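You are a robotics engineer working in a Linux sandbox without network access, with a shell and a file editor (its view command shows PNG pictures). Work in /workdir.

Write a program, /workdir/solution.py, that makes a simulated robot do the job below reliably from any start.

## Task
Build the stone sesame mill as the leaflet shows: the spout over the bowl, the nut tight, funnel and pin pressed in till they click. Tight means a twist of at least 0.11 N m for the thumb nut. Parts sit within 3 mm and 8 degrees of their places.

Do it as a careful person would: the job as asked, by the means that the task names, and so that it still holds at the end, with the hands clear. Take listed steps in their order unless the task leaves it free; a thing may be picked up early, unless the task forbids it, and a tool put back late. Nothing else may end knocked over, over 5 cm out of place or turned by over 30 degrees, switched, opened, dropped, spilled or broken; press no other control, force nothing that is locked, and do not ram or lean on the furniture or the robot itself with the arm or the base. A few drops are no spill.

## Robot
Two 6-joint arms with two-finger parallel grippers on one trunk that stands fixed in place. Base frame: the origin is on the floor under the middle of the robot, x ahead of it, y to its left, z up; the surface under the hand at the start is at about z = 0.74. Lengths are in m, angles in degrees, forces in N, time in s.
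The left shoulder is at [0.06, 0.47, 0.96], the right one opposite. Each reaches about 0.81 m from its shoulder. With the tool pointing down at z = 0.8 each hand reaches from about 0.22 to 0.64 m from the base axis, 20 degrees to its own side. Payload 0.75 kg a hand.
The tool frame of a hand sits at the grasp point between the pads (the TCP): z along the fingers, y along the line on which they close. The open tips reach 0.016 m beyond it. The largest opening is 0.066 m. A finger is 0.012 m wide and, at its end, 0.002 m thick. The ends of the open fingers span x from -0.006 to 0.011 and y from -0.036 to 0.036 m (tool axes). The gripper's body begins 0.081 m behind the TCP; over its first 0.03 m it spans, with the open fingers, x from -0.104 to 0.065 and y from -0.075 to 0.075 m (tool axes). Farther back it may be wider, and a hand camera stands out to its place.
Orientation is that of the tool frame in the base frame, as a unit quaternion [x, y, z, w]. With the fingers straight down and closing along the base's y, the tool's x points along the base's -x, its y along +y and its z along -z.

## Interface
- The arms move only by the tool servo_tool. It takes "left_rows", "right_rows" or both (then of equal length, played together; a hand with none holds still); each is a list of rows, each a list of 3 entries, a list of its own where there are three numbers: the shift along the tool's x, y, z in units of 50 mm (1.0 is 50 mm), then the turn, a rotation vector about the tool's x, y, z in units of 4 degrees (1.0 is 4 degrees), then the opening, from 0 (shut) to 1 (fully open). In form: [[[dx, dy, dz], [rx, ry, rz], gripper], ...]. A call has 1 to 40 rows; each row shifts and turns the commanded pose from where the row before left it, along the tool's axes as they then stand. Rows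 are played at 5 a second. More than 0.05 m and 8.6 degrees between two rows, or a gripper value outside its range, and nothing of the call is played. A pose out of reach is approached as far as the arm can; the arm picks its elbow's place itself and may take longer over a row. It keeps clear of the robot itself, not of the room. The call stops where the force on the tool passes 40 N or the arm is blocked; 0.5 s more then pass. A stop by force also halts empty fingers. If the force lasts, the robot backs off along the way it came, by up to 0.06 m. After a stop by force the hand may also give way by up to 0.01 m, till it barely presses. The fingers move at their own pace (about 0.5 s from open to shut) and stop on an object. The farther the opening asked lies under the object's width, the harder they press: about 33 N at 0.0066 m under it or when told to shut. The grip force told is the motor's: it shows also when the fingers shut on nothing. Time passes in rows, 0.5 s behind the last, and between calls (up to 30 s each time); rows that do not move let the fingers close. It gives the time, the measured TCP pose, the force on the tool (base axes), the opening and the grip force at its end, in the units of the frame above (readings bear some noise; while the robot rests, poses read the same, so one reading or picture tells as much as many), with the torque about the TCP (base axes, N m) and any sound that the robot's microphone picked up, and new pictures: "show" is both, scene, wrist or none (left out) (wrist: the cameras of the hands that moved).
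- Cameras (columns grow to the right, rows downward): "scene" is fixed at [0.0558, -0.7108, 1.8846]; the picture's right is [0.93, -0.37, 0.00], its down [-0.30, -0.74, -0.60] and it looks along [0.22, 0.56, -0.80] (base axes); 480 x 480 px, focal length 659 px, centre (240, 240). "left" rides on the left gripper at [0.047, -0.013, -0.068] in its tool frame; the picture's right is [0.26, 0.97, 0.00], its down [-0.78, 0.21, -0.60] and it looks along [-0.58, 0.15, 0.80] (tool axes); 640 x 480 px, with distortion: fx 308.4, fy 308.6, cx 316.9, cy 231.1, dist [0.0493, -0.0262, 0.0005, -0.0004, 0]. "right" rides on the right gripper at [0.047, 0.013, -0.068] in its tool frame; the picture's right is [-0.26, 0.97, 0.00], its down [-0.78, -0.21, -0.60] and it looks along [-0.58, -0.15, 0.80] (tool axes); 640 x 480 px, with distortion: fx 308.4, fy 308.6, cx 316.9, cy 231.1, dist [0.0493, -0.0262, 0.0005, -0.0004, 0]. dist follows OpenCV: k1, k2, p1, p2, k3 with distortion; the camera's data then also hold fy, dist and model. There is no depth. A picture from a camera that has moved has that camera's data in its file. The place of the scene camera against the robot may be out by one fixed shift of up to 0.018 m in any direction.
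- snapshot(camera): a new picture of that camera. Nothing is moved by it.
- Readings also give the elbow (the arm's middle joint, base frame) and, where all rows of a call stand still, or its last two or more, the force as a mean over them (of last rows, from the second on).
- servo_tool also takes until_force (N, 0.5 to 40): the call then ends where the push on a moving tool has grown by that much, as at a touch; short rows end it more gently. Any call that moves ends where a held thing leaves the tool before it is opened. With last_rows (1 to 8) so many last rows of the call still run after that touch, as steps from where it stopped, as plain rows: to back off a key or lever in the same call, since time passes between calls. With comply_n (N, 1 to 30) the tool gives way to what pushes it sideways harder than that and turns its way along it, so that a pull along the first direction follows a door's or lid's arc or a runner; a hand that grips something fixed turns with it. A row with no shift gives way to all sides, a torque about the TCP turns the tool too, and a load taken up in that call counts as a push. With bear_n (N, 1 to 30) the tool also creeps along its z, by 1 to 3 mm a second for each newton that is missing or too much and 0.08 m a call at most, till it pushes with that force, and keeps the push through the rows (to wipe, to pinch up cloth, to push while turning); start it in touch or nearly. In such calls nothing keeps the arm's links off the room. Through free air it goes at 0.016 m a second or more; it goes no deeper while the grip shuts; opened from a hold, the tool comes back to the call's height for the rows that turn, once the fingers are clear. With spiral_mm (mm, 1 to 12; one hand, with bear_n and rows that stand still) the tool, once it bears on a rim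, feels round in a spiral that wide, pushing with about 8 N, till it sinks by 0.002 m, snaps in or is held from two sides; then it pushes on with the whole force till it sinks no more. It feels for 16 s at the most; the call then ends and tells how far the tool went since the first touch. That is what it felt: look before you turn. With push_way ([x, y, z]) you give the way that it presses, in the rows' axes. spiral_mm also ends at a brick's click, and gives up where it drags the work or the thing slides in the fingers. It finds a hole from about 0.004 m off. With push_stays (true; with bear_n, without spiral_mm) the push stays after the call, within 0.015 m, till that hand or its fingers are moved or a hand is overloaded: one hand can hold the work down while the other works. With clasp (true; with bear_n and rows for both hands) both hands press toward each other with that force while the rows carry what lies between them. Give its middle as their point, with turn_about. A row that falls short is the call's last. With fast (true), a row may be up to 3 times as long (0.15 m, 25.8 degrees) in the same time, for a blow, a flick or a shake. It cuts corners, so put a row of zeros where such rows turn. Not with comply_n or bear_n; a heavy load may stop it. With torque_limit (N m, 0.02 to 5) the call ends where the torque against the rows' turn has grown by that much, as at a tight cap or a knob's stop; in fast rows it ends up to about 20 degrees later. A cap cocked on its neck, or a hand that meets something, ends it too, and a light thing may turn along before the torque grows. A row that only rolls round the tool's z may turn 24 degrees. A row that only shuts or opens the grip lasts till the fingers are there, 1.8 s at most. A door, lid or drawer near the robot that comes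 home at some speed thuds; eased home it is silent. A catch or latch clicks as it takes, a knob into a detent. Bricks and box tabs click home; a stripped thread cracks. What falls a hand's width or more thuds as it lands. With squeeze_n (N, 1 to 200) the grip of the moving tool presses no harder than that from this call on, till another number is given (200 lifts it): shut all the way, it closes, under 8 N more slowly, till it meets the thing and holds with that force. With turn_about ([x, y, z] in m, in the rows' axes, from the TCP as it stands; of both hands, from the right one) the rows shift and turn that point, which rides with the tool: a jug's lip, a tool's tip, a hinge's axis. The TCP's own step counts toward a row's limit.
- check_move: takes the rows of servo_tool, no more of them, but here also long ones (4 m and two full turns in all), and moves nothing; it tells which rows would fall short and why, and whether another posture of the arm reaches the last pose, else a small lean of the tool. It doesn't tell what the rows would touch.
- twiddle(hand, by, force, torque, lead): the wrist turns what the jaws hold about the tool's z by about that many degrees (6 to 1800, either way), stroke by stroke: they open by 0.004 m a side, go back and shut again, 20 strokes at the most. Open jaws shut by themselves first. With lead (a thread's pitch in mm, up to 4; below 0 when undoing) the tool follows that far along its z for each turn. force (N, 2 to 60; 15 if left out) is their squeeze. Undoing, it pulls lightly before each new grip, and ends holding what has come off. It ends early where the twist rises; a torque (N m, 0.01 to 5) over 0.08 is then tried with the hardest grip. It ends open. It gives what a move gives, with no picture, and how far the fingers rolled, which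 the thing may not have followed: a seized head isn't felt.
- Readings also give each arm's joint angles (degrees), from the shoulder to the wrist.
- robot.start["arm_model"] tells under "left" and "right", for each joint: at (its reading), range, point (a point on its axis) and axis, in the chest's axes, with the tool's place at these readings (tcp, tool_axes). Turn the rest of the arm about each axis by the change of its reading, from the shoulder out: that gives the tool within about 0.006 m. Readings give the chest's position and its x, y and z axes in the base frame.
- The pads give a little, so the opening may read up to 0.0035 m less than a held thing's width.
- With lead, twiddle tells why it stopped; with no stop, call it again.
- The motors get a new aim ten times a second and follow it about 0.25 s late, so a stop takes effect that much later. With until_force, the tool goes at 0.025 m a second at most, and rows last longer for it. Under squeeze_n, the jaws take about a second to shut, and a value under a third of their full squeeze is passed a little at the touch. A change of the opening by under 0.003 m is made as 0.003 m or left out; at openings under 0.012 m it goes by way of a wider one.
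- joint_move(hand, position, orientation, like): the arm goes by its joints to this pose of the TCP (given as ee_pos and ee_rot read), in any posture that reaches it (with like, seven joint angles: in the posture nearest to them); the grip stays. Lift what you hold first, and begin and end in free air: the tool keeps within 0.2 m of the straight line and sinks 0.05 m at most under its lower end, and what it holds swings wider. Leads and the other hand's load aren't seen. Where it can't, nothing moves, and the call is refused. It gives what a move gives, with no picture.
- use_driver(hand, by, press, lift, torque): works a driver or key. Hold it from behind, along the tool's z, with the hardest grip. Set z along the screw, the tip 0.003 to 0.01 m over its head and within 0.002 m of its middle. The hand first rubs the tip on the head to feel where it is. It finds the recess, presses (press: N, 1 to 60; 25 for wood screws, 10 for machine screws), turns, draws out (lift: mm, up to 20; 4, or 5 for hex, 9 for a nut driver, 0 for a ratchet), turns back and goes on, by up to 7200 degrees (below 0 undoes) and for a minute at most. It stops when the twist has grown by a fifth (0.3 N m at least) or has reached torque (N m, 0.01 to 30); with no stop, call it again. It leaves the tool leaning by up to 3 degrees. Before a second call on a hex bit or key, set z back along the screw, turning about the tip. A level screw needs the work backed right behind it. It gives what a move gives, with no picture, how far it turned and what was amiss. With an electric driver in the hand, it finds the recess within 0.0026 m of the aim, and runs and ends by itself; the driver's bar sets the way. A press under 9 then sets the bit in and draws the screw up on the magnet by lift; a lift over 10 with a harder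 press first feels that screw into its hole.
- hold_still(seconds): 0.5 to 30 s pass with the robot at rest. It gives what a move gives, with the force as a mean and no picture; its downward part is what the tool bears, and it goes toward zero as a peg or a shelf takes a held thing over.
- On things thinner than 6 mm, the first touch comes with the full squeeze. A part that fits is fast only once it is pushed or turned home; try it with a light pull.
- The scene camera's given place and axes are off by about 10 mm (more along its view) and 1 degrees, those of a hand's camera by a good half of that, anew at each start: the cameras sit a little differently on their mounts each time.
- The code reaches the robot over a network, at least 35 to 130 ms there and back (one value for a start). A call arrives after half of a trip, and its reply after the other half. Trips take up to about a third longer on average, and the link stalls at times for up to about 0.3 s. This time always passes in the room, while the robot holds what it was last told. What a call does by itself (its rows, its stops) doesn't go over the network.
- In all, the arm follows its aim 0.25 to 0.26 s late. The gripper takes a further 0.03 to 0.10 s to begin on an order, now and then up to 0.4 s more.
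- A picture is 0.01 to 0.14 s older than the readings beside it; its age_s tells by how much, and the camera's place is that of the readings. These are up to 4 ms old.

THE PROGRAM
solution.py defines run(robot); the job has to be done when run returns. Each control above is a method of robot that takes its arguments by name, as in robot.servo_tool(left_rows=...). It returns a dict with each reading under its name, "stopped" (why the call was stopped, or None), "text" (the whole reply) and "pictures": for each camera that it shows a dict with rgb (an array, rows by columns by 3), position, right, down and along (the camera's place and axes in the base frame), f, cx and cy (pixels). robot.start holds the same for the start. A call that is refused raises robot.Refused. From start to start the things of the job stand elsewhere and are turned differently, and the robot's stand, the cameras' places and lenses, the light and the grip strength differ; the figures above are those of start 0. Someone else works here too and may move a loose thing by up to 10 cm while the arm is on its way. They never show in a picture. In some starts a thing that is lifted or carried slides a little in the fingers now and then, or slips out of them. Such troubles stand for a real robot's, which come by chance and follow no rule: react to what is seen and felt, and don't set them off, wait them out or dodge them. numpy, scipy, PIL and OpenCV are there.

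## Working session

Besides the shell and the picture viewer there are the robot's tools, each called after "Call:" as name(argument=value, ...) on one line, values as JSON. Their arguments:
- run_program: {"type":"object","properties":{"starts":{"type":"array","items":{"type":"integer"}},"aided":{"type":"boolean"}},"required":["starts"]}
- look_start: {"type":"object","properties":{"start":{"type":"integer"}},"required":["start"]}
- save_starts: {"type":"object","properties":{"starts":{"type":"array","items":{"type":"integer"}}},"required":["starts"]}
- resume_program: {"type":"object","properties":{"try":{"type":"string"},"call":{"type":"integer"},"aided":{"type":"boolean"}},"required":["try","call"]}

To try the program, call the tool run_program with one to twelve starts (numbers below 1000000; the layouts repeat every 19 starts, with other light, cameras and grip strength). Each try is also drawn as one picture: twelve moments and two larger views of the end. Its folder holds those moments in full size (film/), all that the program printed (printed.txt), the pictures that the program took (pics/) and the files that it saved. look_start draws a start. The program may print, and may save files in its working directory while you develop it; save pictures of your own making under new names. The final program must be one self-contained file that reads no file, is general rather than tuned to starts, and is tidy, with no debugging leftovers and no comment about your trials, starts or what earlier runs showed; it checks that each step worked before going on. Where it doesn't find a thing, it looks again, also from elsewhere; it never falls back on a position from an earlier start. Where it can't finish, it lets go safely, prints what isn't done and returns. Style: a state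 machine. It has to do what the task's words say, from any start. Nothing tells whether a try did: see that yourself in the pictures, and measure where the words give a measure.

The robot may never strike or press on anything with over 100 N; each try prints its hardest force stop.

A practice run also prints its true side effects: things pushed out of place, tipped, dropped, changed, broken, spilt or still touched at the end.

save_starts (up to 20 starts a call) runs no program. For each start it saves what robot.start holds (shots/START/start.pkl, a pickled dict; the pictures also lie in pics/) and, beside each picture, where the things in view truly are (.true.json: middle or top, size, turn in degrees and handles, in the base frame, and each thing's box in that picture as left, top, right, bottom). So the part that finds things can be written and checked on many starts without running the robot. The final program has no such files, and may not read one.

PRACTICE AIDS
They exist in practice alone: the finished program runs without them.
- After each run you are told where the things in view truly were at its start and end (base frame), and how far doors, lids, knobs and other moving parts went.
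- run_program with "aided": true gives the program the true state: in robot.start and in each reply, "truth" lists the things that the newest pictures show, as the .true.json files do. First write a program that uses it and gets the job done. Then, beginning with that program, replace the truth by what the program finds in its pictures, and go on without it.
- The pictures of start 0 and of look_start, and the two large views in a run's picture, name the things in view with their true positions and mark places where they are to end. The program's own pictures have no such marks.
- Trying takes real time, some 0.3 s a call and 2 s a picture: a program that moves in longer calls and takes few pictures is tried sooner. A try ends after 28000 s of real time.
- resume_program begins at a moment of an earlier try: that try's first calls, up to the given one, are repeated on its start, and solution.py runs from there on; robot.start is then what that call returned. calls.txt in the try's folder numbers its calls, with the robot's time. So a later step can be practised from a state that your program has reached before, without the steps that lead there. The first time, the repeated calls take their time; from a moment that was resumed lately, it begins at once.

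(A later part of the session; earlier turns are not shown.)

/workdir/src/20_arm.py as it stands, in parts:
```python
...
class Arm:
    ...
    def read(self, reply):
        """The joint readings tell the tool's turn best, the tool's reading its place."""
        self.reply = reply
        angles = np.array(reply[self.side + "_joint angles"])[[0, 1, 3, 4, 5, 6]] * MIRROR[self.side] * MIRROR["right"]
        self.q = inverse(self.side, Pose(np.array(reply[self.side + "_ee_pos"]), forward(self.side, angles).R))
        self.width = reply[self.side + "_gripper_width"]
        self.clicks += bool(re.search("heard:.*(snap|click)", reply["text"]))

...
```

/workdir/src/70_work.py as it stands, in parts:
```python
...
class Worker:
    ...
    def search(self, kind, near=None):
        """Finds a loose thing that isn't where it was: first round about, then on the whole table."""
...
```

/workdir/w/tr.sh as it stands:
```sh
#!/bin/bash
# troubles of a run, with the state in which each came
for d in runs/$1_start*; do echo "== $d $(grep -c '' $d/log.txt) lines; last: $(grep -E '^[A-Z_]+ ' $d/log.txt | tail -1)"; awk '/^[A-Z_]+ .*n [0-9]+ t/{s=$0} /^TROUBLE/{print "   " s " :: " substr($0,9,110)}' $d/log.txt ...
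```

Call:
run_program(starts=[19,21,23,25,28,29,32,33,34,35,36,37], aided=true)

```text
start 19: the program ran to its end; ended at 2596 s after 1060 calls; force stops 1, the hardest at 40 N; side effects: none; picture: runs/029_start19/film.png
truly, at the start (base frame, m): mill base middle [0.434, 0.054, 0.826], turned 173.0 degrees; sesame bowl middle [0.37, -0.089, 0.765], turned 14.0 degrees; catch pan middle [0.354, 0.315, 0.756], turned -83.0 degrees; furrowed millstone middle [0.513, 0.457, 0.765], turned -128.0 degrees; runner stone middle [0.54, 0.243, 0.769], turned 79.0 degrees; brass collar middle [0.296, -0.296, 0.754], turned 95.0 degrees; wooden grip middle [0.439, -0.284, 0.771], turned -93.0 degrees; thumb nut middle [0.466, -0.376, 0.748], turned 66.0 degrees; copper funnel middle [0.613, -0.073, 0.752], turned -142.0 degrees; handle pin middle [0.461, -0.153, 0.756], turned 61.0 degrees; mill fittings board middle [0.414, -0.2, 0.751], turned -93.0 degrees; millstone board middle [0.436, 0.315, 0.744], turned -89.0 degrees
truly, at the end (base frame, m): mill base middle [0.516, 0.077, 0.826], turned 169.0 degrees; sesame bowl middle [0.441, 0.091, 0.779], turned 80.0 degrees; catch pan middle [0.537, 0.073, 0.814], turned 169.0 degrees; furrowed millstone middle [0.551, 0.07, 0.838], turned -101.0 degrees; runner stone middle [0.551, 0.071, 0.865], turned 169.0 degrees; brass collar middle [0.551, 0.07, 0.892], turned 12.0 degrees; wooden grip middle [0.44, -0.284, 0.771], turned -93.0 degrees; thumb nut middle [0.551, 0.07, 0.907], turned 60.0 degrees; copper funnel middle [0.613, -0.073, 0.752], turned -142.0 degrees; handle pin middle [0.459, -0.152, 0.756], turned 131.0 degrees; millstone board middle [0.436, 0.315, 0.744], turned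 -89.0 degrees; mill fittings board middle [0.414, -0.2, 0.751], turned -93.0 degrees
Not done: thumb nut, funnel, handle pin, wooden grip. The last trouble: the thumb nut doesn't come tight.

start 21: the program ran to its end; ended at 2254 s after 1036 calls; force stops 0; side effects: none; picture: runs/029_start21/film.png
truly, at the start (base frame, m): mill base middle [0.523, 0.019, 0.826], turned -94.0 degrees; sesame bowl middle [0.388, 0.13, 0.757], turned -83.0 degrees; catch pan middle [0.439, 0.331, 0.756], turned -91.0 degrees; furrowed millstone middle [0.609, 0.409, 0.766], turned -156.0 degrees; runner stone middle [0.566, 0.256, 0.769], turned -91.0 degrees; brass collar middle [0.365, -0.326, 0.754], turned -173.0 degrees; wooden grip middle [0.465, -0.35, 0.771], turned -155.0 degrees; thumb nut middle [0.348, 0.015, 0.748], turned -62.0 degrees; copper funnel middle [0.577, -0.16, 0.76], turned 136.0 degrees; handle pin middle [0.477, -0.297, 0.756], turned -136.0 degrees; mill fittings board middle [0.496, -0.274, 0.751], turned -89.0 degrees; millstone board middle [0.491, 0.319, 0.744], turned -91.0 degrees
truly, at the end (base frame, m): mill base middle [0.494, 0.01, 0.826], turned -109.0 degrees; sesame bowl middle [0.492, -0.069, 0.782], turned 49.0 degrees; catch pan middle [0.501, 0.03, 0.814], turned -105.0 degrees; furrowed millstone middle [0.505, 0.043, 0.838], turned 74.0 degrees; runner stone middle [0.505, 0.043, 0.865], turned -99.0 degrees; brass collar middle [0.504, 0.043, 0.892], turned 162.0 degrees; wooden grip middle [0.465, -0.35, 0.771], turned -155.0 degrees; thumb nut middle [0.505, 0.043, 0.907], turned -106.0 degrees; copper funnel middle [0.577, -0.16, 0.76], turned 136.0 degrees; handle pin middle [0.477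, -0.297, 0.756], turned -136.0 degrees; millstone board middle [0.491, 0.319, 0.744], turned -91.0 degrees; mill fittings board middle [0.496, -0.274, 0.751], turned -89.0 degrees
Not done: thumb nut, funnel, handle pin, wooden grip. The last trouble: the thumb nut isn't found.

start 23: the program ran to its end; ended at 2331 s after 912 calls; force stops 0; side effects: none; picture: runs/029_start23/film.png
truly, at the start (base frame, m): mill base middle [0.454, 0.062, 0.826], turned -99.0 degrees; sesame bowl middle [0.372, -0.397, 0.757], turned -169.0 degrees; catch pan middle [0.385, 0.338, 0.756], turned -8.0 degrees; furrowed millstone middle [0.629, 0.502, 0.764], turned 23.0 degrees; runner stone middle [0.549, 0.312, 0.769], turned -92.0 degrees; brass collar middle [0.324, 0.107, 0.746], turned 102.0 degrees; wooden grip middle [0.432, -0.309, 0.771], turned -22.0 degrees; thumb nut middle [0.336, -0.139, 0.756], turned -48.0 degrees; copper funnel middle [0.361, -0.225, 0.76], turned -111.0 degrees; handle pin middle [0.411, -0.151, 0.756], turned -120.0 degrees; mill fittings board middle [0.449, -0.208, 0.751], turned -92.0 degrees; millstone board middle [0.476, 0.377, 0.744], turned -92.0 degrees; sesame mill leaflet middle [0.764, 0.068, 0.873], turned -87.0 degrees
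truly, at the end (base frame, m): mill base middle [0.436, 0.057, 0.826], turned -108.0 degrees; sesame bowl middle [0.414, -0.014, 0.779], turned -50.0 degrees; catch pan middle [0.442, 0.077, 0.814], turned -108.0 degrees; furrowed millstone middle [0.446, 0.09, 0.838], turned -17.0 degrees; runner stone middle [0.446, 0.09, 0.865], turned -109.0 degrees; brass collar middle [0.446, 0.09, 0.892], turned -50.0 degrees; wooden grip middle [0.432, -0.309, 0.771], turned -22.0 degrees; thumb nut middle [0.446, 0.091, 0.907], turned 47.0 degrees; copper funnel middle [0.361, -0.225, 0.76], turned -111.0 degrees; handle pin middle [0.411, -0.151, 0.756], turned -120.0 degrees; millstone board middle [0.476, 0.377, 0.744], turned -92.0 degrees; mill fittings board middle [0.449, -0.208, 0.751], turned -92.0 degrees
Not done: thumb nut, funnel, handle pin, wooden grip. The last trouble: the thumb nut isn't found.

start 25: the program ran to its end; ended at 2480 s after 976 calls; force stops 0; side effects: none; picture: runs/029_start25/film.png
truly, at the start (base frame, m): mill base middle [0.505, -0.018, 0.826], turned -14.0 degrees; sesame bowl middle [0.504, -0.425, 0.757], turned -180.0 degrees; catch pan middle [0.43, 0.386, 0.756], turned 173.0 degrees; furrowed millstone middle [0.629, 0.439, 0.763], turned -84.0 degrees; runner stone middle [0.61, 0.264, 0.769], turned 88.0 degrees; brass collar middle [0.387, -0.439, 0.746], turned 104.0 degrees; wooden grip middle [0.472, -0.349, 0.771], turned 24.0 degrees; thumb nut middle [0.348, -0.305, 0.748], turned 76.0 degrees; copper funnel middle [0.612, -0.193, 0.76], turned 105.0 degrees; handle pin middle [0.465, -0.262, 0.756], turned 50.0 degrees; millstone board middle [0.513, 0.285, 0.744], turned -91.0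 degrees; mill fittings board middle [0.505, -0.265, 0.751], turned -90.0 degrees
truly, at the end (base frame, m): mill base middle [0.504, -0.032, 0.826], turned -19.0 degrees; sesame bowl middle [0.574, -0.058, 0.779], turned -28.0 degrees; catch pan middle [0.484, -0.024, 0.814], turned -19.0 degrees; furrowed millstone middle [0.47, -0.02, 0.838], turned -109.0 degrees; runner stone middle [0.471, -0.02, 0.865], turned -18.0 degrees; brass collar middle [0.471, -0.02, 0.892], turned -110.0 degrees; wooden grip middle [0.471, -0.35, 0.771], turned 23.0 degrees; thumb nut middle [0.471, -0.02, 0.907], turned 179.0 degrees; copper funnel middle [0.612, -0.194, 0.76], turned 105.0 degrees; handle pin middle [0.465, -0.263, 0.756], turned 57.0 degrees; millstone board middle [0.513, 0.285, 0.744], turned -91.0 degrees; mill fittings board middle [0.505, -0.266, 0.751], turned -90.0 degrees
Not done: thumb nut, funnel, handle pin, wooden grip. The last trouble: no grasp takes the thumb nut to its place.

start 28: the program ran to its end; ended at 430 s after 207 calls; force stops 0; side effects: none; picture: runs/029_start28/film.png
truly, at the start (base frame, m): mill base middle [0.453, 0.017, 0.826], turned -83.0 degrees; sesame bowl middle [0.292, -0.456, 0.757], turned -136.0 degrees; catch pan middle [0.348, 0.329, 0.756], turned -93.0 degrees; furrowed millstone middle [0.543, 0.427, 0.766], turned 142.0 degrees; runner stone middle [0.472, 0.249, 0.769], turned -93.0 degrees; brass collar middle [0.35, -0.351, 0.754], turned 80.0 degrees; wooden grip middle [0.399, -0.327, 0.771], turned 13.0 degrees; thumb nut middle [0.296, -0.355, 0.756], turned 122.0 degrees; copper funnel middle [0.517, -0.158, 0.76], turned -93.0 degrees; handle pin middle [0.389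, -0.247, 0.756], turned 90.0 degrees; millstone board middle [0.399, 0.315, 0.744], turned -93.0 degrees; mill fittings board middle [0.405, -0.265, 0.751], turned -90.0 degrees
truly, at the end (base frame, m): mill base middle [0.453, 0.017, 0.826], turned -83.0 degrees; sesame bowl middle [0.462, -0.058, 0.779], turned 116.0 degrees; catch pan middle [0.411, 0.275, 0.78], turned -90.0 degrees; furrowed millstone middle [0.543, 0.427, 0.766], turned 142.0 degrees; runner stone middle [0.472, 0.249, 0.769], turned -93.0 degrees; brass collar middle [0.35, -0.351, 0.754], turned 80.0 degrees; wooden grip middle [0.399, -0.327, 0.771], turned 13.0 degrees; thumb nut middle [0.296, -0.355, 0.756], turned 122.0 degrees; copper funnel middle [0.517, -0.158, 0.76], turned -93.0 degrees; handle pin middle [0.389, -0.247, 0.756], turned 90.0 degrees; millstone board middle [0.399, 0.315, 0.744], turned -93.0 degrees; mill fittings board middle [0.405, -0.265, 0.751], turned -90.0 degrees; blue tea bowl middle [0.373, -0.688, 0.763], turned -90.0 degrees
Not done: catch pan, furrowed stone, runner stone, brass collar, thumb nut, funnel, handle pin, wooden grip. The last trouble: the catch pan isn't where it was.

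start 29: the program ran to its end; ended at 344 s after 172 calls; force stops 0; side effects: none; picture: runs/029_start29/film.png
truly, at the start (base frame, m): mill base middle [0.404, 0.015, 0.826], turned 175.0 degrees; sesame bowl middle [0.318, 0.157, 0.757], turned 61.0 degrees; catch pan middle [0.326, 0.379, 0.756], turned -82.0 degrees; furrowed millstone middle [0.471, 0.5, 0.766], turned 122.0 degrees; runner stone middle [0.499, 0.311, 0.769], turned -82.0 degrees; brass collar middle [0.484, -0.232, 0.754], turned -165.0 degrees; wooden grip middle [0.39, -0.293, 0.771], turned 26.0 degrees; thumb nut middle [0.277, -0.355, 0.751], turned -108.0 degrees; copper funnel middle [0.491, -0.312, 0.76], turned 53.0 degrees; handle pin middle [0.367, -0.256, 0.756], turned -4.0 degrees; mill fittings board middle [0.394, -0.217, 0.751], turned -89.0 degrees; millstone board middle [0.414, 0.362, 0.744], turned -82.0 degrees
truly, at the end (base frame, m): mill base middle [0.404, 0.015, 0.826], turned 175.0 degrees; sesame bowl middle [0.323, 0.022, 0.781], turned 69.0 degrees; catch pan middle [0.326, 0.379, 0.756], turned -82.0 degrees; furrowed millstone middle [0.471, 0.5, 0.766], turned 122.0 degrees; runner stone middle [0.499, 0.311, 0.769], turned -82.0 degrees; brass collar middle [0.484, -0.232, 0.754], turned -165.0 degrees; wooden grip middle [0.39, -0.293, 0.771], turned 26.0 degrees; thumb nut middle [0.277, -0.355, 0.751], turned -108.0 degrees; copper funnel middle [0.491, -0.312, 0.76], turned 53.0 degrees; handle pin middle [0.367, -0.256, 0.756], turned -4.0 degrees; millstone board middle [0.414, 0.362, 0.744], turned -82.0 degrees; mill fittings board middle [0.394, -0.217, 0.751], turned -89.0 degrees
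Not done: bowl, catch pan, furrowed stone, runner stone, brass collar, thumb nut, funnel, handle pin, wooden grip. The last trouble: the bowl isn't in its place.

start 32: the program ran to its end; ended at 2151 s after 928 calls; force stops 0; side effects: none; picture: runs/029_start32/film.png
truly, at the start (base frame, m): mill base middle [0.498, 0.057, 0.826], turned -86.0 degrees; sesame bowl middle [0.385, -0.387, 0.757], turned -101.0 degrees; catch pan middle [0.453, 0.376, 0.756], turned -95.0 degrees; furrowed millstone middle [0.645, 0.425, 0.766], turned 119.0 degrees; runner stone middle [0.574, 0.291, 0.769], turned -95.0 degrees; brass collar middle [0.544, -0.096, 0.754], turned 79.0 degrees; wooden grip middle [0.494, -0.294, 0.771], turned -158.0 degrees; thumb nut middle [0.478, -0.406, 0.748], turned 147.0 degrees; copper funnel middle [0.426, -0.238, 0.76], turned -156.0 degrees; handle pin middle [0.494, -0.181, 0.756], turned -57.0 degrees; mill fittings board middle [0.505, -0.215, 0.751], turned -90.0 degrees; millstone board middle [0.504, 0.36, 0.744], turned -95.0 degrees
truly, at the end (base frame, m): mill base middle [0.471, 0.05, 0.826], turned -99.0 degrees; sesame bowl middle [0.458, -0.024, 0.779], turned -147.0 degrees; catch pan middle [0.474, 0.071, 0.814], turned -100.0 degrees; furrowed millstone middle [0.476, 0.085, 0.838], turned 81.0 degrees; runner stone middle [0.476, 0.085, 0.865], turned -98.0 degrees; brass collar middle [0.476, 0.085, 0.892], turned 44.0 degrees; wooden grip middle [0.494, -0.294, 0.771], turned -158.0 degrees; thumb nut middle [0.476, 0.085, 0.907], turned 142.0 degrees; copper funnel middle [0.426, -0.238, 0.76], turned -156.0 degrees; handle pin middle [0.498, -0.179, 0.756], turned 20.0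 degrees; millstone board middle [0.504, 0.36, 0.744], turned -95.0 degrees; mill fittings board middle [0.505, -0.215, 0.751], turned -90.0 degrees
Not done: thumb nut, funnel, handle pin, wooden grip. The last trouble: the thumb nut isn't found.

start 33: the program ran to its end; ended at 2451 s after 894 calls; force stops 0; side effects: none; picture: runs/029_start33/film.png
truly, at the start (base frame, m): mill base middle [0.441, 0.077, 0.826], turned -168.0 degrees; sesame bowl middle [0.326, -0.329, 0.765], turned -43.0 degrees; catch pan middle [0.386, 0.355, 0.756], turned -89.0 degrees; furrowed millstone middle [0.57, 0.417, 0.766], turned -80.0 degrees; runner stone middle [0.515, 0.284, 0.769], turned -89.0 degrees; brass collar middle [0.29, -0.14, 0.75], turned 51.0 degrees; wooden grip middle [0.487, -0.292, 0.771], turned 35.0 degrees; thumb nut middle [0.431, -0.13, 0.756], turned -155.0 degrees; copper funnel middle [0.468, -0.408, 0.752], turned -46.0 degrees; handle pin middle [0.463, -0.191, 0.756], turned 53.0 degrees; mill fittings board middle [0.437, -0.222, 0.751], turned -88.0 degrees; millstone board middle [0.438, 0.345, 0.744], turned -89.0 degrees
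truly, at the end (base frame, m): mill base middle [0.441, 0.077, 0.826], turned -168.0 degrees; sesame bowl middle [0.367, 0.063, 0.779], turned 104.0 degrees; catch pan middle [0.461, 0.082, 0.814], turned -168.0 degrees; furrowed millstone middle [0.475, 0.085, 0.838], turned -168.0 degrees; runner stone middle [0.475, 0.085, 0.865], turned -169.0 degrees; brass collar middle [0.475, 0.085, 0.892], turned -85.0 degrees; wooden grip middle [0.487, -0.292, 0.771], turned 35.0 degrees; thumb nut middle [0.475, 0.084, 0.907], turned 160.0 degrees; copper funnel middle [0.468, -0.408, 0.752], turned -46.0 degrees; handle pin middle [0.463, -0.191, 0.756], turned 53.0 degrees; millstone board middle [0.438, 0.345, 0.744], turned -89.0 degrees; mill fittings board middle [0.437, -0.222, 0.751], turned -88.0 degrees
Not done: thumb nut, funnel, handle pin, wooden grip. The last trouble: the thumb nut doesn't come tight.

start 34: the program ran to its end; ended at 2097 s after 914 calls; force stops 0; side effects: none; picture: runs/029_start34/film.png
truly, at the start (base frame, m): mill base middle [0.496, -0.047, 0.826], turned -89.0 degrees; sesame bowl middle [0.408, -0.533, 0.757], turned -129.0 degrees; catch pan middle [0.359, 0.211, 0.756], turned 102.0 degrees; furrowed millstone middle [0.45, 0.431, 0.764], turned 128.0 degrees; runner stone middle [0.536, 0.283, 0.769], turned -87.0 degrees; brass collar middle [0.326, -0.314, 0.754], turned 50.0 degrees; wooden grip middle [0.424, -0.395, 0.771], turned -164.0 degrees; thumb nut middle [0.561, -0.197, 0.756], turned -101.0 degrees; copper funnel middle [0.573, -0.369, 0.76], turned -87.0 degrees; handle pin middle [0.473, -0.357, 0.756], turned -152.0 degrees; mill fittings board middle [0.455, -0.315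, 0.751], turned -90.0 degrees; millstone board middle [0.434, 0.279, 0.744], turned -85.0 degrees
truly, at the end (base frame, m): mill base middle [0.4, -0.039, 0.826], turned -81.0 degrees; sesame bowl middle [0.412, -0.112, 0.779], turned 116.0 degrees; catch pan middle [0.397, -0.018, 0.814], turned -81.0 degrees; furrowed millstone middle [0.395, -0.004, 0.838], turned -171.0 degrees; runner stone middle [0.395, -0.004, 0.865], turned -81.0 degrees; brass collar middle [0.395, -0.005, 0.892], turned -155.0 degrees; wooden grip middle [0.424, -0.395, 0.771], turned -164.0 degrees; thumb nut middle [0.561, -0.197, 0.756], turned -101.0 degrees; copper funnel middle [0.573, -0.369, 0.76], turned -87.0 degrees; handle pin middle [0.473, -0.358, 0.756], turned -102.0 degrees; mill fittings board middle [0.455, -0.315, 0.751], turned -90.0 degrees; millstone board middle [0.434, 0.279, 0.744], turned -85.0 degrees
Not done: thumb nut, funnel, handle pin, wooden grip. The last trouble: the thumb nut isn't found.

start 35: the program ran to its end; ended at 2361 s after 930 calls; force stops 0; side effects: none; picture: runs/029_start35/film.png
truly, at the start (base frame, m): mill base middle [0.456, 0.057, 0.826], turned -91.0 degrees; sesame bowl middle [0.385, -0.414, 0.757], turned -145.0 degrees; catch pan middle [0.399, 0.395, 0.756], turned -94.0 degrees; furrowed millstone middle [0.571, 0.496, 0.766], turned -54.0 degrees; runner stone middle [0.54, 0.299, 0.769], turned -14.0 degrees; brass collar middle [0.56, -0.348, 0.751], turned 174.0 degrees; wooden grip middle [0.485, -0.297, 0.771], turned -90.0 degrees; thumb nut middle [0.612, -0.04, 0.748], turned -116.0 degrees; copper funnel middle [0.625, 0.031, 0.752], turned -107.0 degrees; handle pin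 middle [0.42, -0.27, 0.756], turned 117.0 degrees; millstone board middle [0.45, 0.38, 0.744], turned -94.0 degrees; mill fittings board middle [0.455, -0.215, 0.751], turned -90.0 degrees; sesame mill leaflet middle [0.765, 0.018, 0.873], turned -90.0 degrees
truly, at the end (base frame, m): mill base middle [0.428, 0.053, 0.826], turned -104.0 degrees; sesame bowl middle [0.412, -0.021, 0.779], turned -12.0 degrees; catch pan middle [0.434, 0.073, 0.814], turned -102.0 degrees; furrowed millstone middle [0.437, 0.087, 0.838], turned 169.0 degrees; runner stone middle [0.437, 0.087, 0.865], turned -94.0 degrees; brass collar middle [0.437, 0.087, 0.892], turned -72.0 degrees; wooden grip middle [0.485, -0.297, 0.771], turned -90.0 degrees; thumb nut middle [0.437, 0.087, 0.908], turned 72.0 degrees; copper funnel middle [0.625, 0.031, 0.752], turned -107.0 degrees; handle pin middle [0.416, -0.272, 0.756], turned -166.0 degrees; millstone board middle [0.45, 0.38, 0.744], turned -94.0 degrees; mill fittings board middle [0.455, -0.215, 0.751], turned -90.0 degrees
Not done: thumb nut, funnel, handle pin, wooden grip. The last trouble: the thumb nut isn't found.

start 36: the program ran to its end; ended at 2461 s after 915 calls; force stops 3, the hardest at 40 N; side effects: none; picture: runs/029_start36/film.png
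truly, at the start (base frame, m): mill base middle [0.449, 0.056, 0.826], turned 169.0 degrees; sesame bowl middle [0.571, -0.169, 0.765], turned -138.0 degrees; catch pan middle [0.352, 0.382, 0.756], turned -92.0 degrees; furrowed millstone middle [0.59, 0.438, 0.765], turned 102.0 degrees; runner stone middle [0.547, 0.306, 0.769], turned 87.0 degrees; brass collar middle [0.56, -0.346, 0.752], turned 69.0 degrees; wooden grip middle [0.466, -0.308, 0.771], turned 126.0 degrees; thumb nut middle [0.325, -0.38, 0.748], turned 171.0 degrees; copper funnel middle [0.5, -0.401, 0.752], turned -158.0 degrees; handle pin middle [0.457, -0.21, 0.756], turned -78.0 degrees; mill fittings board middle [0.455, -0.215, 0.751], turned -90.0 degrees; millstone board middle [0.446, 0.384, 0.744], turned -89.0 degrees
truly, at the end (base frame, m): mill base middle [0.448, 0.061, 0.826], turned 171.0 degrees; sesame bowl middle [0.374, 0.073, 0.779], turned -78.0 degrees; catch pan middle [0.469, 0.058, 0.814], turned 171.0 degrees; furrowed millstone middle [0.483, 0.056, 0.838], turned 83.0 degrees; runner stone middle [0.483, 0.056, 0.865], turned 170.0 degrees; brass collar middle [0.483, 0.056, 0.892], turned -178.0 degrees; wooden grip middle [0.466, -0.308, 0.771], turned 126.0 degrees; thumb nut middle [0.483, 0.056, 0.907], turned -66.0 degrees; copper funnel middle [0.5, -0.401, 0.752], turned -158.0 degrees; handle pin middle [0.461, -0.209, 0.756], turned -1.0 degrees; millstone board middle [0.447, 0.384, 0.744], turned -89.0 degrees; mill fittings board middle [0.455, -0.215, 0.751], turned -90.0 degrees; blue tea bowl middle [0.423, -0.638, 0.763], turned -90.0 degrees
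Not done: thumb nut, funnel, handle pin, wooden grip. The last trouble: the thumb nut doesn't come tight.

start 37: the program ran to its end; ended at 1414 s after 663 calls; force stops 0; side effects: none; picture: runs/029_start37/film.png
truly, at the start (base frame, m): mill base middle [0.506, -0.049, 0.826], turned -85.0 degrees; sesame bowl middle [0.358, -0.041, 0.757], turned 140.0 degrees; catch pan middle [0.393, 0.271, 0.756], turned -86.0 degrees; furrowed millstone middle [0.584, 0.382, 0.765], turned -88.0 degrees; runner stone middle [0.556, 0.208, 0.769], turned -1.0 degrees; brass collar middle [0.349, -0.517, 0.746], turned 124.0 degrees; wooden grip middle [0.485, -0.397, 0.771], turned -90.0 degrees; thumb nut middle [0.505, -0.223, 0.756], turned -157.0 degrees; copper funnel middle [0.529, -0.476, 0.752], turned -87.0 degrees; handle pin middle [0.491, -0.354, 0.756], turned -169.0 degrees; mill fittings board middle [0.455, -0.315, 0.751], turned -90.0 degrees; millstone board middle [0.446, 0.263, 0.744], turned -86.0 degrees
truly, at the end (base frame, m): mill base middle [0.503, -0.049, 0.826], turned -84.0 degrees; sesame bowl middle [0.51, -0.124, 0.779], turned -158.0 degrees; catch pan middle [0.501, -0.028, 0.814], turned -83.0 degrees; furrowed millstone middle [0.499, -0.014, 0.838], turned -87.0 degrees; runner stone middle [0.499, -0.014, 0.865], turned -83.0 degrees; brass collar middle [0.499, -0.014, 0.892], turned 51.0 degrees; wooden grip middle [0.504, -0.049, 0.899], turned -88.0 degrees; thumb nut middle [0.499, -0.014, 0.907], turned 154.0 degrees; copper funnel middle [0.495, 0.022, 0.882], turned -154.0 degrees; handle pin middle [0.504, -0.049, 0.888], turned -141.0 degrees; mill fittings board middle [0.455,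 -0.315, 0.751], turned -90.0 degrees; millstone board middle [0.446, 0.263, 0.744], turned -86.0 degrees
```

```bash
cd /workdir; grep -h "call .*stopped" runs/029_start*/log.txt | sed 's/call [0-9]* //; s/row [0-9]*/row N/; s/(left hand)\|(right hand)//' | cut -c1-230 | sed 's/[0-9]\+\.[0-9]*/X/g' | sort | uniq -c | sort -rn | head; for s in 33 37 23; do echo == $s; awk '/^TIGHTEN/{c++} c==1' runs/029_start$s/log.txt | grep -E "stroke h|first stop|call |TROUBLE" | sed 's/ dq \[[^]]*\]//; s/ n [0-9]*$//; s/  */ /g' | cut -c1-170 | tail -22; done
```

```text
     26    servo_tool ['stopped in row N : the held thing left the tool; the commanded pose is now the measured one']
      4    servo_tool ['stopped in row N : the force on the tool passed its limit at 40 N (the readings are from after the stop); the commanded pose is now the measured one']
      2    servo_tool ['stopped in row N : the torque grew by the amount asked; the commanded pose is now the measured one']
== 33
 stroke h 5.06 tight 0 squeeze 11 grip 9.0 yaw 56.0 lag [-2.3 -2.6 -0.5] F [-15.0, 7.9, 0.0] M [-0.18, -0.43, 0.21] w 28.8
 stroke h 4.51 tight 0 squeeze 11 grip 9.5 yaw -64.0 lag [-2.6 -3.3 0.2] F [-14.0, 6.0, -0.1] M [-0.14, -0.44, 0.18] w 28.8
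 stroke h 4.09 tight 0 squeeze 11 grip 9.5 yaw 176.0 lag [-2.6 -3.8 -0.2] F [-14.7, 6.3, -0.9] M [-0.29, -0.33, 0.2] w 28.8
 stroke h 3.64 tight 0 squeeze 11 grip 9.6 yaw 56.0 lag [-2.6 -3.3 -0.1] F [-14.3, 8.1, 0.5] M [-0.14, -0.38, 0.22] w 28.5
 stroke h 3.30 tight 0 squeeze 11 grip 9.2 yaw -64.0 lag [-2.6 -3.2 -0.4] F [-14.0, 5.6, 0.0] M [-0.12, -0.52, 0.19] w 28.5
 stroke h 2.92 tight 0 squeeze 11 grip 9.2 yaw 176.0 lag [-2.5 -3.1 -0.3] F [-15.3, 7.8, 0.0] M [-0.26, -0.36, 0.21] w 28.5
 stroke h 2.55 tight 0 squeeze 11 grip 9.1 yaw 55.0 lag [-2.4 -2.5 -0.3] F [-13.7, 7.9, -0.3] M [-0.05, -0.35, 0.25] w 28.8
 stroke h 2.10 tight 0 squeeze 11 grip 9.0 yaw -65.0 lag [-2.8 -3.3 -0.5] F [-14.9, 7.4, -0.1] M [-0.26, -0.41, 0.23] w 28.5
 stroke h 1.70 tight 0 squeeze 11 grip 9.5 yaw 175.0 lag [-2.5 -3.2 -0.4] F [-16.7, 8.3, 0.9] M [-0.12, -0.4, 0.19] w 28.8
 stroke h 1.25 tight 0 squeeze 11 grip 9.1 yaw 55.0 lag [-2.9 -3.4 -0.5] F [-14.9, 6.8, -0.2] M [-0.04, -0.45, 0.17] w 28.5
 stroke h 0.85 tight 0 squeeze 13 grip 11.1 yaw -65.0 lag [-2.4 -3. -0.6] F [-15.0, 7.5, -0.1] M [-0.06, -0.42, 0.2] w 28.5
 stroke h 0.39 tight 0 squeeze 15 grip 13.3 yaw 176.0 lag [-2.5 -3. -1. ] F [-14.4, 6.7, 0.4] M [-0.09, -0.49, 0.31] w 28.5
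 stroke h 0.04 tight 0 squeeze 17 grip 17.4 yaw 160.0 lag [-1.6 -0.5 -2.2] F [-15.8, 9.2, -2.0] M [-0.16, -0.27, 0.42] w 29.0
 stroke h -0.22 tight 0 squeeze 19 grip 19.0 yaw 160.0 lag [-1.6 -0.6 -2.3] F [-17.5, 9.9, 0.0] M [-0.05, -0.32, 0.43] w 29.0
 stroke h -0.28 tight 0 squeeze 22 grip 19.1 yaw 160.0 lag [-1.5 -0.9 -1.9] F [-18.2, 9.4, 0.1] M [-0.08, -0.34, 0.43] w 29.0
 stroke h -0.70 tight 0 squeeze 25 grip 22.3 yaw 160.0 lag [-1.7 -1. -2.5] F [-17.7, 7.8, -1.4] M [-0.08, -0.34, 0.49] w 29.0
 stroke h -1.12 tight 0 squeeze 29 grip 29.5 yaw 160.0 lag [-1.9 -1.5 -2.9] F [-16.6, 8.1, -1.3] M [-0.23, -0.24, 0.63] w 28.8
 stroke h -1.53 tight 0 squeeze 34 grip 32.7 yaw 160.0 lag [-1.9 -1.4 -2. ] F [-17.3, 8.0, 0.7] M [-0.04, -0.32, 0.67] w 28.8
 stroke h -1.95 tight 0 squeeze 39 grip 33.0 yaw 160.0 lag [-1.9 -1.9 -1.8] F [-16.7, 7.2, -0.4] M [-0.15, -0.21, 0.68] w 28.8
 stroke h -2.37 tight 0 squeeze 45 grip 33.0 yaw 160.0 lag [-1.8 -1. -2. ] F [-16.5, 8.6, -0.6] M [-0.08, -0.41, 0.66] w 28.8
 stroke h -2.78 tight 0 squeeze 51 grip 32.9 yaw 160.0 lag [-2.1 -1.1 -2.7] F [-16.7, 7.3, -1.0] M [-0.09, -0.32, 0.66] w 28.8
TROUBLE the thumb nut doesn't come tight
== 37
 stroke h 2.74 tight 0 squeeze 11 grip 9.1 yaw -138.0 lag [ 3.5 -2.6 -0.4] F [-7.7, -16.2, 0.2] M [0.38, -0.07, 0.22] w 28.8
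 stroke h 2.40 tight 0 squeeze 11 grip 8.9 yaw 127.0 lag [ 2.5 -2.6 -1.3] F [-10.0, -17.5, -0.7] M [0.32, -0.16, 0.25] w 28.8
 stroke h 1.99 tight 0 squeeze 11 grip 9.2 yaw 26.0 lag [ 2.6 -2.3 -0.2] F [-0.4, -2.3, 4.4] M [-0.06, 0.14, -0.11] w 29.2
 stroke h 1.64 tight 0 squeeze 11 grip 8.3 yaw -78.0 lag [ 2.9 -2.4 0. ] F [-7.3, -15.1, 2.0] M [0.27, -0.04, 0.29] w 28.8
 stroke h 1.39 tight 0 squeeze 11 grip 9.2 yaw -178.0 lag [ 2.4 -2.4 -1.2] F [-10.3, -18.9, 0.6] M [0.32, -0.08, 0.24] w 29.2
 stroke h 0.98 tight 0 squeeze 13 grip 11.6 yaw 152.0 lag [ 0.9 -2.4 -2.7] F [-9.7, -17.9, -0.4] M [0.32, -0.02, 0.38] w 29.2
 stroke h 0.83 tight 0 squeeze 15 grip 14.0 yaw 152.0 lag [ 1.9 -2.3 -1.6] F [-9.5, -16.7, -0.3] M [0.29, -0.05, 0.37] w 28.8
 stroke h 0.51 tight 0 squeeze 17 grip 15.3 yaw 152.0 lag [ 2.9 -2.6 -1.3] F [-10.5, -18.2, 0.1] M [0.33, -0.04, 0.35] w 28.8
 stroke h 0.16 tight 0 squeeze 19 grip 17.9 yaw 152.0 lag [ 2.2 -2.2 -1.9] F [-11.7, -19.9, -0.5] M [0.21, -0.19, 0.42] w 28.8
 stroke h -0.19 tight 0 squeeze 22 grip 17.5 yaw 152.0 lag [ 2.9 -2.2 -1.5] F [-9.7, -18.7, 0.9] M [0.3, -0.08, 0.33] w 28.8
 stroke h -0.53 tight 0 squeeze 25 grip 20.7 yaw 152.0 lag [ 8.7 -3.3 0.5] F [-1.1, -9.2, 1.2] M [0.32, -0.14, 0.54] w 28.0
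 stroke h -0.88 tight 0 squeeze 29 grip 30.9 yaw 152.0 lag [11.2 -3.8 1.3] F [-0.2, -9.2, -3.5] M [0.4, -0.24, 0.77] w 26.4
 stroke h -1.23 tight 0 squeeze 34 grip 31.3 yaw 152.0 lag [10.6 -4.5 2. ] F [0.0, -10.3, -2.7] M [0.09, -0.4, 0.47] w 25.6
 stroke h -1.57 tight 0 squeeze 39 grip 30.9 yaw 152.0 lag [11.1 -4.3 1.4] F [-0.1, -9.0, -2.2] M [0.19, -0.13, 0.42] w 25.6
 stroke h -1.92 tight 0 squeeze 45 grip 30.4 yaw 152.0 lag [11.2 -4.1 0.5] F [0.3, -9.8, -3.1] M [0.41, -0.24, 0.75] w 26.4
 call 474 servo_tool ['stopped in row 15 (right hand): the torque grew by the amount asked; the commanded pose is now the measured one']
 first stop lag [0. 0. 0.] F [8.0, 8.5, -4.9] M [-0.34, 0.11, -0.31] w 25.6
 call 475 servo_tool ['stopped in row 4 (right hand): the torque grew by the amount asked; the commanded pose is now the measured one']
 stroke h -2.27 tight 1 squeeze 51 grip 30.8 yaw 154.0 lag [0. 0. 0.] F [6.5, 7.3, -3.8] M [-0.2, 0.14, 0.05] w 25.6
 call 536 servo_tool ['heard: snap']
TROUBLE the handle pin isn't where it was
 call 616 servo_tool ['heard: snap']
== 23
 stroke h 5.21 tight 0 squeeze 11 grip 9.9 yaw 174.0 lag [-3. -3. -0.7] F [-13.0, 7.9, 0.3] M [-0.09, -0.38, 0.13] w 28.5
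 stroke h 4.81 tight 0 squeeze 11 grip 10.0 yaw 54.0 lag [-2.6 -2.6 0.1] F [-13.7, 9.5, 0.0] M [-0.14, -0.42, 0.11] w 28.5
 stroke h 4.41 tight 0 squeeze 11 grip 9.5 yaw -66.0 lag [-3. -2.7 0.1] F [-14.0, 8.7, 0.0] M [-0.1, -0.35, 0.1] w 28.5
 stroke h 4.04 tight 0 squeeze 11 grip 9.3 yaw 174.0 lag [-2.8 -2.4 -0.7] F [-13.8, 8.8, -0.2] M [-0.17, -0.46, 0.1] w 28.5
 stroke h 3.64 tight 0 squeeze 11 grip 9.5 yaw 55.0 lag [-3.1 -3.6 -0.5] F [-13.4, 8.8, -1.0] M [-0.09, -0.38, 0.13] w 28.5
 stroke h 3.16 tight 0 squeeze 11 grip 9.8 yaw -65.0 lag [-3.1 -3.4 -0.1] F [-13.3, 8.7, -0.2] M [-0.08, -0.38, 0.13] w 28.5
 stroke h 2.81 tight 0 squeeze 11 grip 9.8 yaw 175.0 lag [-2.8 -2.7 -0.3] F [-14.4, 8.5, -0.4] M [-0.07, -0.44, 0.13] w 28.5
 stroke h 2.43 tight 0 squeeze 11 grip 8.6 yaw 56.0 lag [-2.8 -2.6 -0.9] F [-14.5, 8.1, 0.6] M [-0.1, -0.37, 0.13] w 28.8
 stroke h 1.94 tight 0 squeeze 11 grip 9.7 yaw -64.0 lag [-3.1 -2.9 -0.3] F [-13.9, 9.2, -0.7] M [-0.08, -0.33, 0.1] w 28.5
 stroke h 1.54 tight 0 squeeze 11 grip 9.6 yaw 175.0 lag [-2.8 -3. -1.5] F [-14.5, 9.0, 0.4] M [-0.13, -0.44, 0.11] w 28.5
 stroke h 1.12 tight 0 squeeze 13 grip 13.2 yaw 55.0 lag [-3.1 -3.2 -1.2] F [-12.0, 7.1, 0.2] M [-0.04, -0.43, 0.11] w 28.5
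 stroke h 0.73 tight 0 squeeze 15 grip 12.9 yaw -65.0 lag [-3.2 -3.2 -0.8] F [-13.0, 8.1, 0.3] M [-0.1, -0.4, 0.1] w 28.5
 stroke h 0.32 tight 0 squeeze 17 grip 15.6 yaw 175.0 lag [-3.1 -3.1 -0.2] F [-13.3, 7.7, 0.2] M [-0.08, -0.37, 0.11] w 28.5
 stroke h -0.09 tight 0 squeeze 19 grip 19.8 yaw 56.0 lag [-2.9 -3.3 -0.1] F [-12.1, 7.4, -0.7] M [-0.06, -0.31, 0.34] w 28.5
 stroke h -0.30 tight 0 squeeze 22 grip 19.4 yaw 56.0 lag [-2.8 -2.5 -1.8] F [-11.4, 6.2, 0.0] M [-0.12, -0.27, 0.35] w 28.5
 stroke h -0.40 tight 0 squeeze 25 grip 22.9 yaw 56.0 lag [-2.7 -2.4 -1. ] F [-15.3, 9.1, -0.3] M [-0.14, -0.4, 0.47] w 28.2
 stroke h -0.80 tight 0 squeeze 29 grip 28.8 yaw 56.0 lag [-2.9 -3. -1.3] F [-12.0, 7.1, -0.9] M [-0.12, -0.49, 0.44] w 28.2
 stroke h -1.22 tight 0 squeeze 34 grip 33.2 yaw 56.0 lag [-2.5 -1.9 -1.2] F [-13.8, 9.0, 0.3] M [-0.12, -0.4, 0.42] w 28.2
 stroke h -1.63 tight 0 squeeze 39 grip 32.9 yaw 56.0 lag [-2.6 -2.5 -1.4] F [-12.1, 6.6, 0.3] M [-0.07, -0.4, 0.42] w 28.2
 stroke h -2.05 tight 0 squeeze 45 grip 32.9 yaw 56.0 lag [-2.4 -1.9 -1.2] F [-15.0, 9.1, 0.5] M [-0.16, -0.39, 0.42] w 28.2
 stroke h -2.47 tight 0 squeeze 51 grip 33.7 yaw 56.0 lag [-2.5 -1.7 -1.2] F [-15.6, 9.4, -1.5] M [-0.15, -0.34, 0.48] w 28.2
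TROUBLE the thumb nut doesn't come tight
```

```bash
cd /workdir && cat > w/t3.py <<'E'
import re,glob,numpy as np
for d in sorted(glob.glob('runs/029_start*')):
    L=open(d+'/log.txt').read().split('TIGHTEN')
    if len(L)<2: continue
    R=[]
    for l in L[1].split('\n'):
        m=re.search(r'stroke h (\S+) tight \d squeeze (\d+) grip (\S+) yaw (\S+) lag \[(.*?)\].*M \[.*, (\S+)\]',l)
        if m: R.append([float(m[1]),float(m[2]),float(m[3]),float(m[4]),np.hypot(*map(float,m[5].split()[:2])),float(m[6])])
    if not R: continue
    R=np.array(R); free=R[R[:,0]>2.5,5]; f=np.median(free); dy=(np.r_[0,-np.diff(R[:,3])]+20)%360-20
    print(d[-2:],'free %.2f max %+.2f'%(f,free.max()-f),' '.join('%.0f:%+.2f%s%s'%(r[1],r[5]-f,'' if y<5 else '(%.0f)'%y,'!' if r[4]>7 else '') for r,y in zip(R,dy) if r[0]<1.7))
E
python w/t3.py; w/tr.sh 029 4 | cut -c1-150 | grep -v "^Not done"
```

```text
19 free 0.19 max +0.05 11:-0.02(92) 13:+0.00(95) 15:+0.00(98) 17:+0.24(59) 19:+0.26 22:+0.18 25:+0.25 29:+0.30 34:+0.38 39:+0.33 45:+0.41 51:+0.34
21 free 0.26 max +0.02 11:+0.04(119) 13:+0.18(119) 15:+0.02(6) 17:+0.25! 19:+0.08! 22:+0.27! 25:+0.32! 29:+0.35(11)!
23 free 0.12 max +0.01 11:-0.01(121) 13:-0.01(120) 15:-0.02(120) 17:-0.01(120) 19:+0.22(119) 22:+0.23 25:+0.35 29:+0.32 34:+0.30 39:+0.30 45:+0.30 51:+0.36
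25 free 0.21 max +0.04 11:+0.00(119) 13:+0.03(120) 15:+0.29(117) 17:+0.31 19:+0.37 22:+0.30 25:+0.11! 29:+0.40 34:+0.49(6)! 39:-0.17 45:-0.11 51:-0.38(9)
32 free 0.20 max +0.05 11:+0.02(119) 11:+0.04(121) 13:+0.15(118) 15:+0.08(5) 17:+0.23(13)!
33 free 0.20 max +0.05 11:-0.03(120) 13:+0.00(120) 15:+0.11(119) 17:+0.22(16) 19:+0.23 22:+0.23 25:+0.29 29:+0.43 34:+0.47 39:+0.48 45:+0.46 51:+0.46
35 free 0.11 max +0.04 11:+0.01(120) 13:+0.02(121) 15:-0.05(120) 17:+0.23(117) 19:+0.15 22:+0.19 25:+0.23 29:+0.18 34:+0.23 39:+0.24 45:+0.24 51:+0.26
36 free 0.17 max +0.05 11:+0.01(120) 13:+0.00(121) 15:+0.12(119) 17:+0.09(10) 19:+0.09 22:-0.23 25:-0.38
37 free 0.26 max +0.03 11:+0.03(104) 11:-0.02(100) 13:+0.12(30) 15:+0.11 17:+0.09 19:+0.16 22:+0.07 25:+0.28! 29:+0.51! 34:+0.21! 39:+0.16! 45:+0.49! 51:-0.21
== runs/029_start19 592 lines; last: FINISH thumb nut n 1058 t 2686
   AIM bowl n 58 t 227 :: the base isn't where it was
   TIGHTEN thumb nut n 380 t 764 :: the thumb nut doesn't come tight
   TIGHTEN thumb nut n 569 t 1373 :: the thumb nut doesn't come tight
   TIGHTEN thumb nut n 639 t 1574 :: the thumb nut doesn't come tight
== runs/029_start21 463 lines; last: FINISH thumb nut n 1034 t 2147
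   TIGHTEN thumb nut n 374 t 725 :: the thumb nut isn't on the spindle
   LOCATE thumb nut n 508 t 1234 :: the thumb nut isn't found
   LOCATE thumb nut n 581 t 1369 :: the thumb nut isn't found
   LOCATE thumb nut n 653 t 1506 :: the thumb nut isn't found
== runs/029_start23 467 lines; last: FINISH thumb nut n 910 t 2290
   TIGHTEN thumb nut n 282 t 611 :: the thumb nut doesn't come tight
   TIGHTEN thumb nut n 417 t 1083 :: the thumb nut doesn't come tight
   TIGHTEN thumb nut n 486 t 1302 :: the thumb nut doesn't come tight
   TIGHTEN thumb nut n 555 t 1523 :: the thumb nut doesn't come tight
== runs/029_start25 571 lines; last: FINISH thumb nut n 974 t 2589
   TIGHTEN thumb nut n 327 t 714 :: the thumb nut doesn't come tight
   TIGHTEN thumb nut n 478 t 1274 :: the thumb nut doesn't come tight
   TIGHTEN thumb nut n 548 t 1495 :: the thumb nut doesn't come tight
   TIGHTEN thumb nut n 617 t 1666 :: the thumb nut doesn't come tight
== runs/029_start28 152 lines; last: FINISH catch pan n 205 t 478
   CARRY catch pan n 105 t 304 :: the left arm was stopped: stopped in row 9 (left hand): the held thing left the tool; the commanded pose is no
   PICK catch pan n 129 t 346 :: the catch pan isn't where it was
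   PICK catch pan n 141 t 367 :: the catch pan isn't where it was
   PICK catch pan n 153 t 388 :: the catch pan isn't where it was
== runs/029_start29 121 lines; last: FINISH bowl n 170 t 407
   VERIFY bowl n 102 t 287 :: the bowl isn't in its place
   VERIFY bowl n 111 t 304 :: the bowl isn't in its place
   VERIFY bowl n 120 t 320 :: the bowl isn't in its place
   VERIFY bowl n 129 t 337 :: the bowl isn't in its place
== runs/029_start32 391 lines; last: FINISH thumb nut n 926 t 2000
   TIGHTEN thumb nut n 283 t 592 :: the thumb nut isn't on the spindle
   LOCATE thumb nut n 389 t 1027 :: the thumb nut isn't found
   LOCATE thumb nut n 465 t 1172 :: the thumb nut isn't found
   LOCATE thumb nut n 543 t 1316 :: the thumb nut isn't found
== runs/029_start33 517 lines; last: FINISH thumb nut n 892 t 2619
   TIGHTEN thumb nut n 277 t 632 :: the thumb nut doesn't come tight
   TIGHTEN thumb nut n 422 t 1215 :: the thumb nut doesn't come tight
   TIGHTEN thumb nut n 491 t 1433 :: the left arm was stopped: out of reach
   TIGHTEN thumb nut n 555 t 1642 :: the thumb nut doesn't come tight
== runs/029_start34 332 lines; last: FINISH thumb nut n 911 t 1847
   AIM bowl n 58 t 211 :: the base isn't where it was
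   LOCATE thumb nut n 300 t 669 :: the thumb nut isn't found
   LOCATE thumb nut n 372 t 813 :: the thumb nut isn't found
   LOCATE thumb nut n 448 t 967 :: the thumb nut isn't found
== runs/029_start35 456 lines; last: FINISH thumb nut n 927 t 2316
   TIGHTEN thumb nut n 296 t 632 :: the thumb nut doesn't come tight
   TIGHTEN thumb nut n 436 t 1184 :: the thumb nut doesn't come tight
   TIGHTEN thumb nut n 505 t 1417 :: the thumb nut doesn't come tight
   TIGHTEN thumb nut n 574 t 1647 :: the thumb nut isn't on the spindle
== runs/029_start36 538 lines; last: FINISH thumb nut n 913 t 2618
   TIGHTEN thumb nut n 303 t 641 :: the thumb nut isn't on the spindle
   TIGHTEN thumb nut n 430 t 1104 :: the thumb nut doesn't come tight
   TIGHTEN thumb nut n 499 t 1341 :: the thumb nut doesn't come tight
   TIGHTEN thumb nut n 569 t 1575 :: the thumb nut doesn't come tight
== runs/029_start37 483 lines; last: FINISH  n 661 t 1538
   PICK brass collar n 236 t 513 :: the brass collar isn't where it was
   PICK handle pin n 548 t 1345 :: the handle pin isn't where it was
```

```bash
cd /workdir && awk '/^LOCATE bowl/{c=1} c' runs/029_start29/log.txt | head -44 | sed 's/ dq \[[^]]*\]//; s/ M \[[^]]*\]//; s/  */ /g' | cut -c1-190; echo; awk '/^CARRY catch/{c=1} c' runs/029_start28/log.txt | head -30 | sed 's/ dq \[[^]]*\]//; s/ M \[[^]]*\]//; s/  */ /g' | cut -c1-220
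```

```text
LOCATE bowl n 53 t 196
 inspect bowl left sup 0.44 moved [0.2 0.1 0.4] tilt 0 yaw 0.1 hover -0.2 [0.3151 0.1576 0.7616] [0.318, 0.157, 0.757] 61.0
PLAN bowl n 57 t 213
 move 6.0 left True lean 0 [ 3. 0. 36.]
AIM bowl n 57 t 214
 refit base sup 0.40 n 218 moved [ 0.3 -0.2 -0.1] [ 0.1 0. -0. ]
PICK bowl n 61 t 222
 refit base sup 0.48 n 129 moved [-2.5 -1.6 0.3] [ 0.1 -0. -0.1]
 refit bowl sup 0.38 n 165 moved [ 0.4 -0.3 0.1] [-0.1 -0.1 -0. ]
 refit bowl sup 0.41 n 475 moved [ 0.2 -0.2 -0.3] [-0.1 -0. -0. ]
 down 14 lag [0.4 0.7 0.5] F [-1.0, -0.1, 3.5] w 66.0 n 66
 down 0 lag [ 0.7 -0.1 0.6] F [-0.3, -0.4, 4.9] w 66.0 n 67
 refit bowl sup 0.40 n 664 moved [ 0.1 -0.2 -0.3] [-0.1 0.1 -0. ]
 shut lag [ 0.6 -0.1 0.4] F [0.5, 0.1, 5.5] w 55.5 n 69
 in hand sup 0.33/0.36 [11.9 0.2 36.4] moved [-0.2 -0.8 -0.1] [ 0.3 -0.4 0. ] wide [-0.2 -0.9 -0. ] [ 0.4 -0.4 0. ] w 55.5
CARRY bowl n 71 t 238
 over lag [-0.5 1.2 -2.2] F [-7.1, 13.5, 0.4] w 55.5 n 72
 in hand sup 0.40/0.38 [11.9 0.2 36.4] moved [-0.3 -0.6 -0.2] [ 0. -0.6 0. ] wide [-0.3 -0.6 -0.2] [ 0.1 -0.5 0. ] w 55.5
 refit base sup 0.46 n 131 moved [-2.4 -2.5 0.5] [0.1 0. 0. ]
ENTER bowl n 74 t 244
 down 14 lag [ 0.5 -1.1 2.4] F [1.4, -1.1, 4.0] w 55.5 n 75
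 down 0 lag [ 0.2 -0.6 -0.5] F [0.8, -1.9, 3.9] w 55.5 n 76
 probe 0 0 h 2.0 lag [ 1.5 -0.2 4.9] F [-0.3, 1.2, 12.1] w 55.5 n 77
 in hand sup 0.36/0.38 [11.9 0.2 36.4] moved [-1.5 -0.6 -0.6] [-0.2 -3. -0. ] wide [-2.2 -0.4 -0.4] [-0.4 -4. -0.2] w 55.5
 down 14 lag [-0.1 0.1 -2. ] F [2.9, -4.2, 4.0] w 55.5 n 80
 down 0 lag [-0.3 -0.2 0.5] F [0.4, -0.9, 3.1] w 55.5 n 81
 probe 0 0 h 2.7 lag [ 1.4 -0.6 5.5] F [0.5, -1.2, 12.1] w 55.5 n 82
 in hand sup 0.29/0.42 [11.9 0.2 36.4] moved [-0.5 -0.4 0.4] [-0.5 -1.3 -0.1] wide [-3.7 -0.2 -0.6] [-0.7 -6.7 -0.6] w 55.5
 down 14 lag [ 0.4 0.4 -2.1] F [7.2, -15.1, -4.7] w 55.5 n 85
 down 0 lag [0.4 0.3 2.7] F [0.6, -1.4, 4.3] w 55.5 n 86
 down 14 lag [-1.2 0.3 0.3] F [-0.4, -0.7, 3.9] w 55.5 n 88
 down 0 lag [-0.8 -0.5 -0.2] F [-0.2, -1.0, 4.3] w 55.5 n 89
 probe 1 0 h 2.4 lag [ 2.3 -0.4 5.3] F [-0.3, 1.2, 14.0] w 55.5 n 90
 in hand sup 0.35/0.38 [ 8.2 0. 35.8] moved [-0.5 -0.1 -0.5] [-0. -1.2 0. ] wide [-1.5 0.1 -0.4] [-0.2 -2.8 -0.1] w 55.5
 down 14 lag [ 1.6 0.3 -0.3] F [0.4, 1.9, 2.1] w 55.5 n 93
 down 0 lag [2.1 0.1 0.7] F [1.6, -3.1, 4.5] w 55.5 n 94
 down 14 lag [-0.4 0.1 0.1] F [-1.2, 2.1, 3.1] w 55.3 n 96
 down 0 lag [1.2 0.4 0.6] F [1.0, -1.1, 3.4] w 55.3 n 97
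 probe -1 0 h 1.5 lag [2.8 0.8 4.3] F [-0.3, 3.1, 11.5] w 55.3 n 98
LOWER bowl n 98 t 283
 h -1.7 stuck 0 lag [2.2 0.9 3.1] F [-1.7, 4.4, 9.6] w 54.2 n 99
RELEASE bowl n 99 t 284
 eased lag [2.3 0.6 0.5] F [2.6, -3.7, 7.4] w 53.7 n 100
VERIFY bowl n 102 t 287

CARRY catch pan n 105 t 304
 call 106 servo_tool ['stopped in row 9 (left hand): the held thing left the tool; the commanded pose is now the measured one']
TROUBLE the left arm was stopped: stopped in row 9 (left hand): the held thing left the tool; the commanded pose is now the measured one
RECOVER catch pan n 106 t 307
CHOOSE catch pan n 108 t 309
LOCATE catch pan n 108 t 309
 inspect catch pan left sup 0.10 moved [-2. 2. 0.6] tilt 7 yaw -89.4 hover -0.0 [0.4303 0.2457 0.7611] [0.411, 0.275, 0.78] -90.0
 seek catch pan [([0.404, 0.293, 0.764], 0.195, 0.16, 0.071)]
 inspect catch pan left sup 0.27 moved [ 2.6 -2.1 -1. ] tilt 9 yaw -87.1 hover -1.4 [0.4064 0.2907 0.7626] [0.411, 0.275, 0.78] -90.0
PLAN catch pan n 125 t 338
 move 5.6 left True lean 28 [-3.7 -1.3 26.8]
AIM catch pan n 125 t 339
 refit base sup 0.45 n 210 moved [-0. -0.1 0. ] [-0. 0. 0.]
PICK catch pan n 129 t 346
 refit base sup 0.38 n 110 moved [0.3 0.2 0.2] [ 0. -0.1 -0.2]
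 refit catch pan sup 0.12 n 121 moved [0. 0.6 0.6] [-0.3 0. 1. ]
TROUBLE the catch pan isn't where it was
RECOVER catch pan n 133 t 352
CHOOSE catch pan n 133 t 352
LOCATE catch pan n 133 t 352
 inspect catch pan left sup 0.27 moved [ 0.2 0.6 -0.5] tilt 10 yaw -84.2 hover -2.6 [0.4065 0.2912 0.7621] [0.411, 0.275, 0.78] -90.0
PLAN catch pan n 137 t 359
 move 5.7 left True lean 28 [-3.9 -0.7 26.8]
AIM catch pan n 137 t 359
 refit base sup 0.43 n 210 moved [-0.1 0.2 -0.1] [-0. -0. -0.]
PICK catch pan n 141 t 367
 refit base sup 0.37 n 110 moved [0.6 0.3 0.3] [ 0. -0.1 -0.3]
 refit catch pan sup 0.12 n 121 moved [0.1 0.1 0.6] [-0.1 0.4 0.4]
TROUBLE the catch pan isn't where it was
RECOVER catch pan n 145 t 373
```

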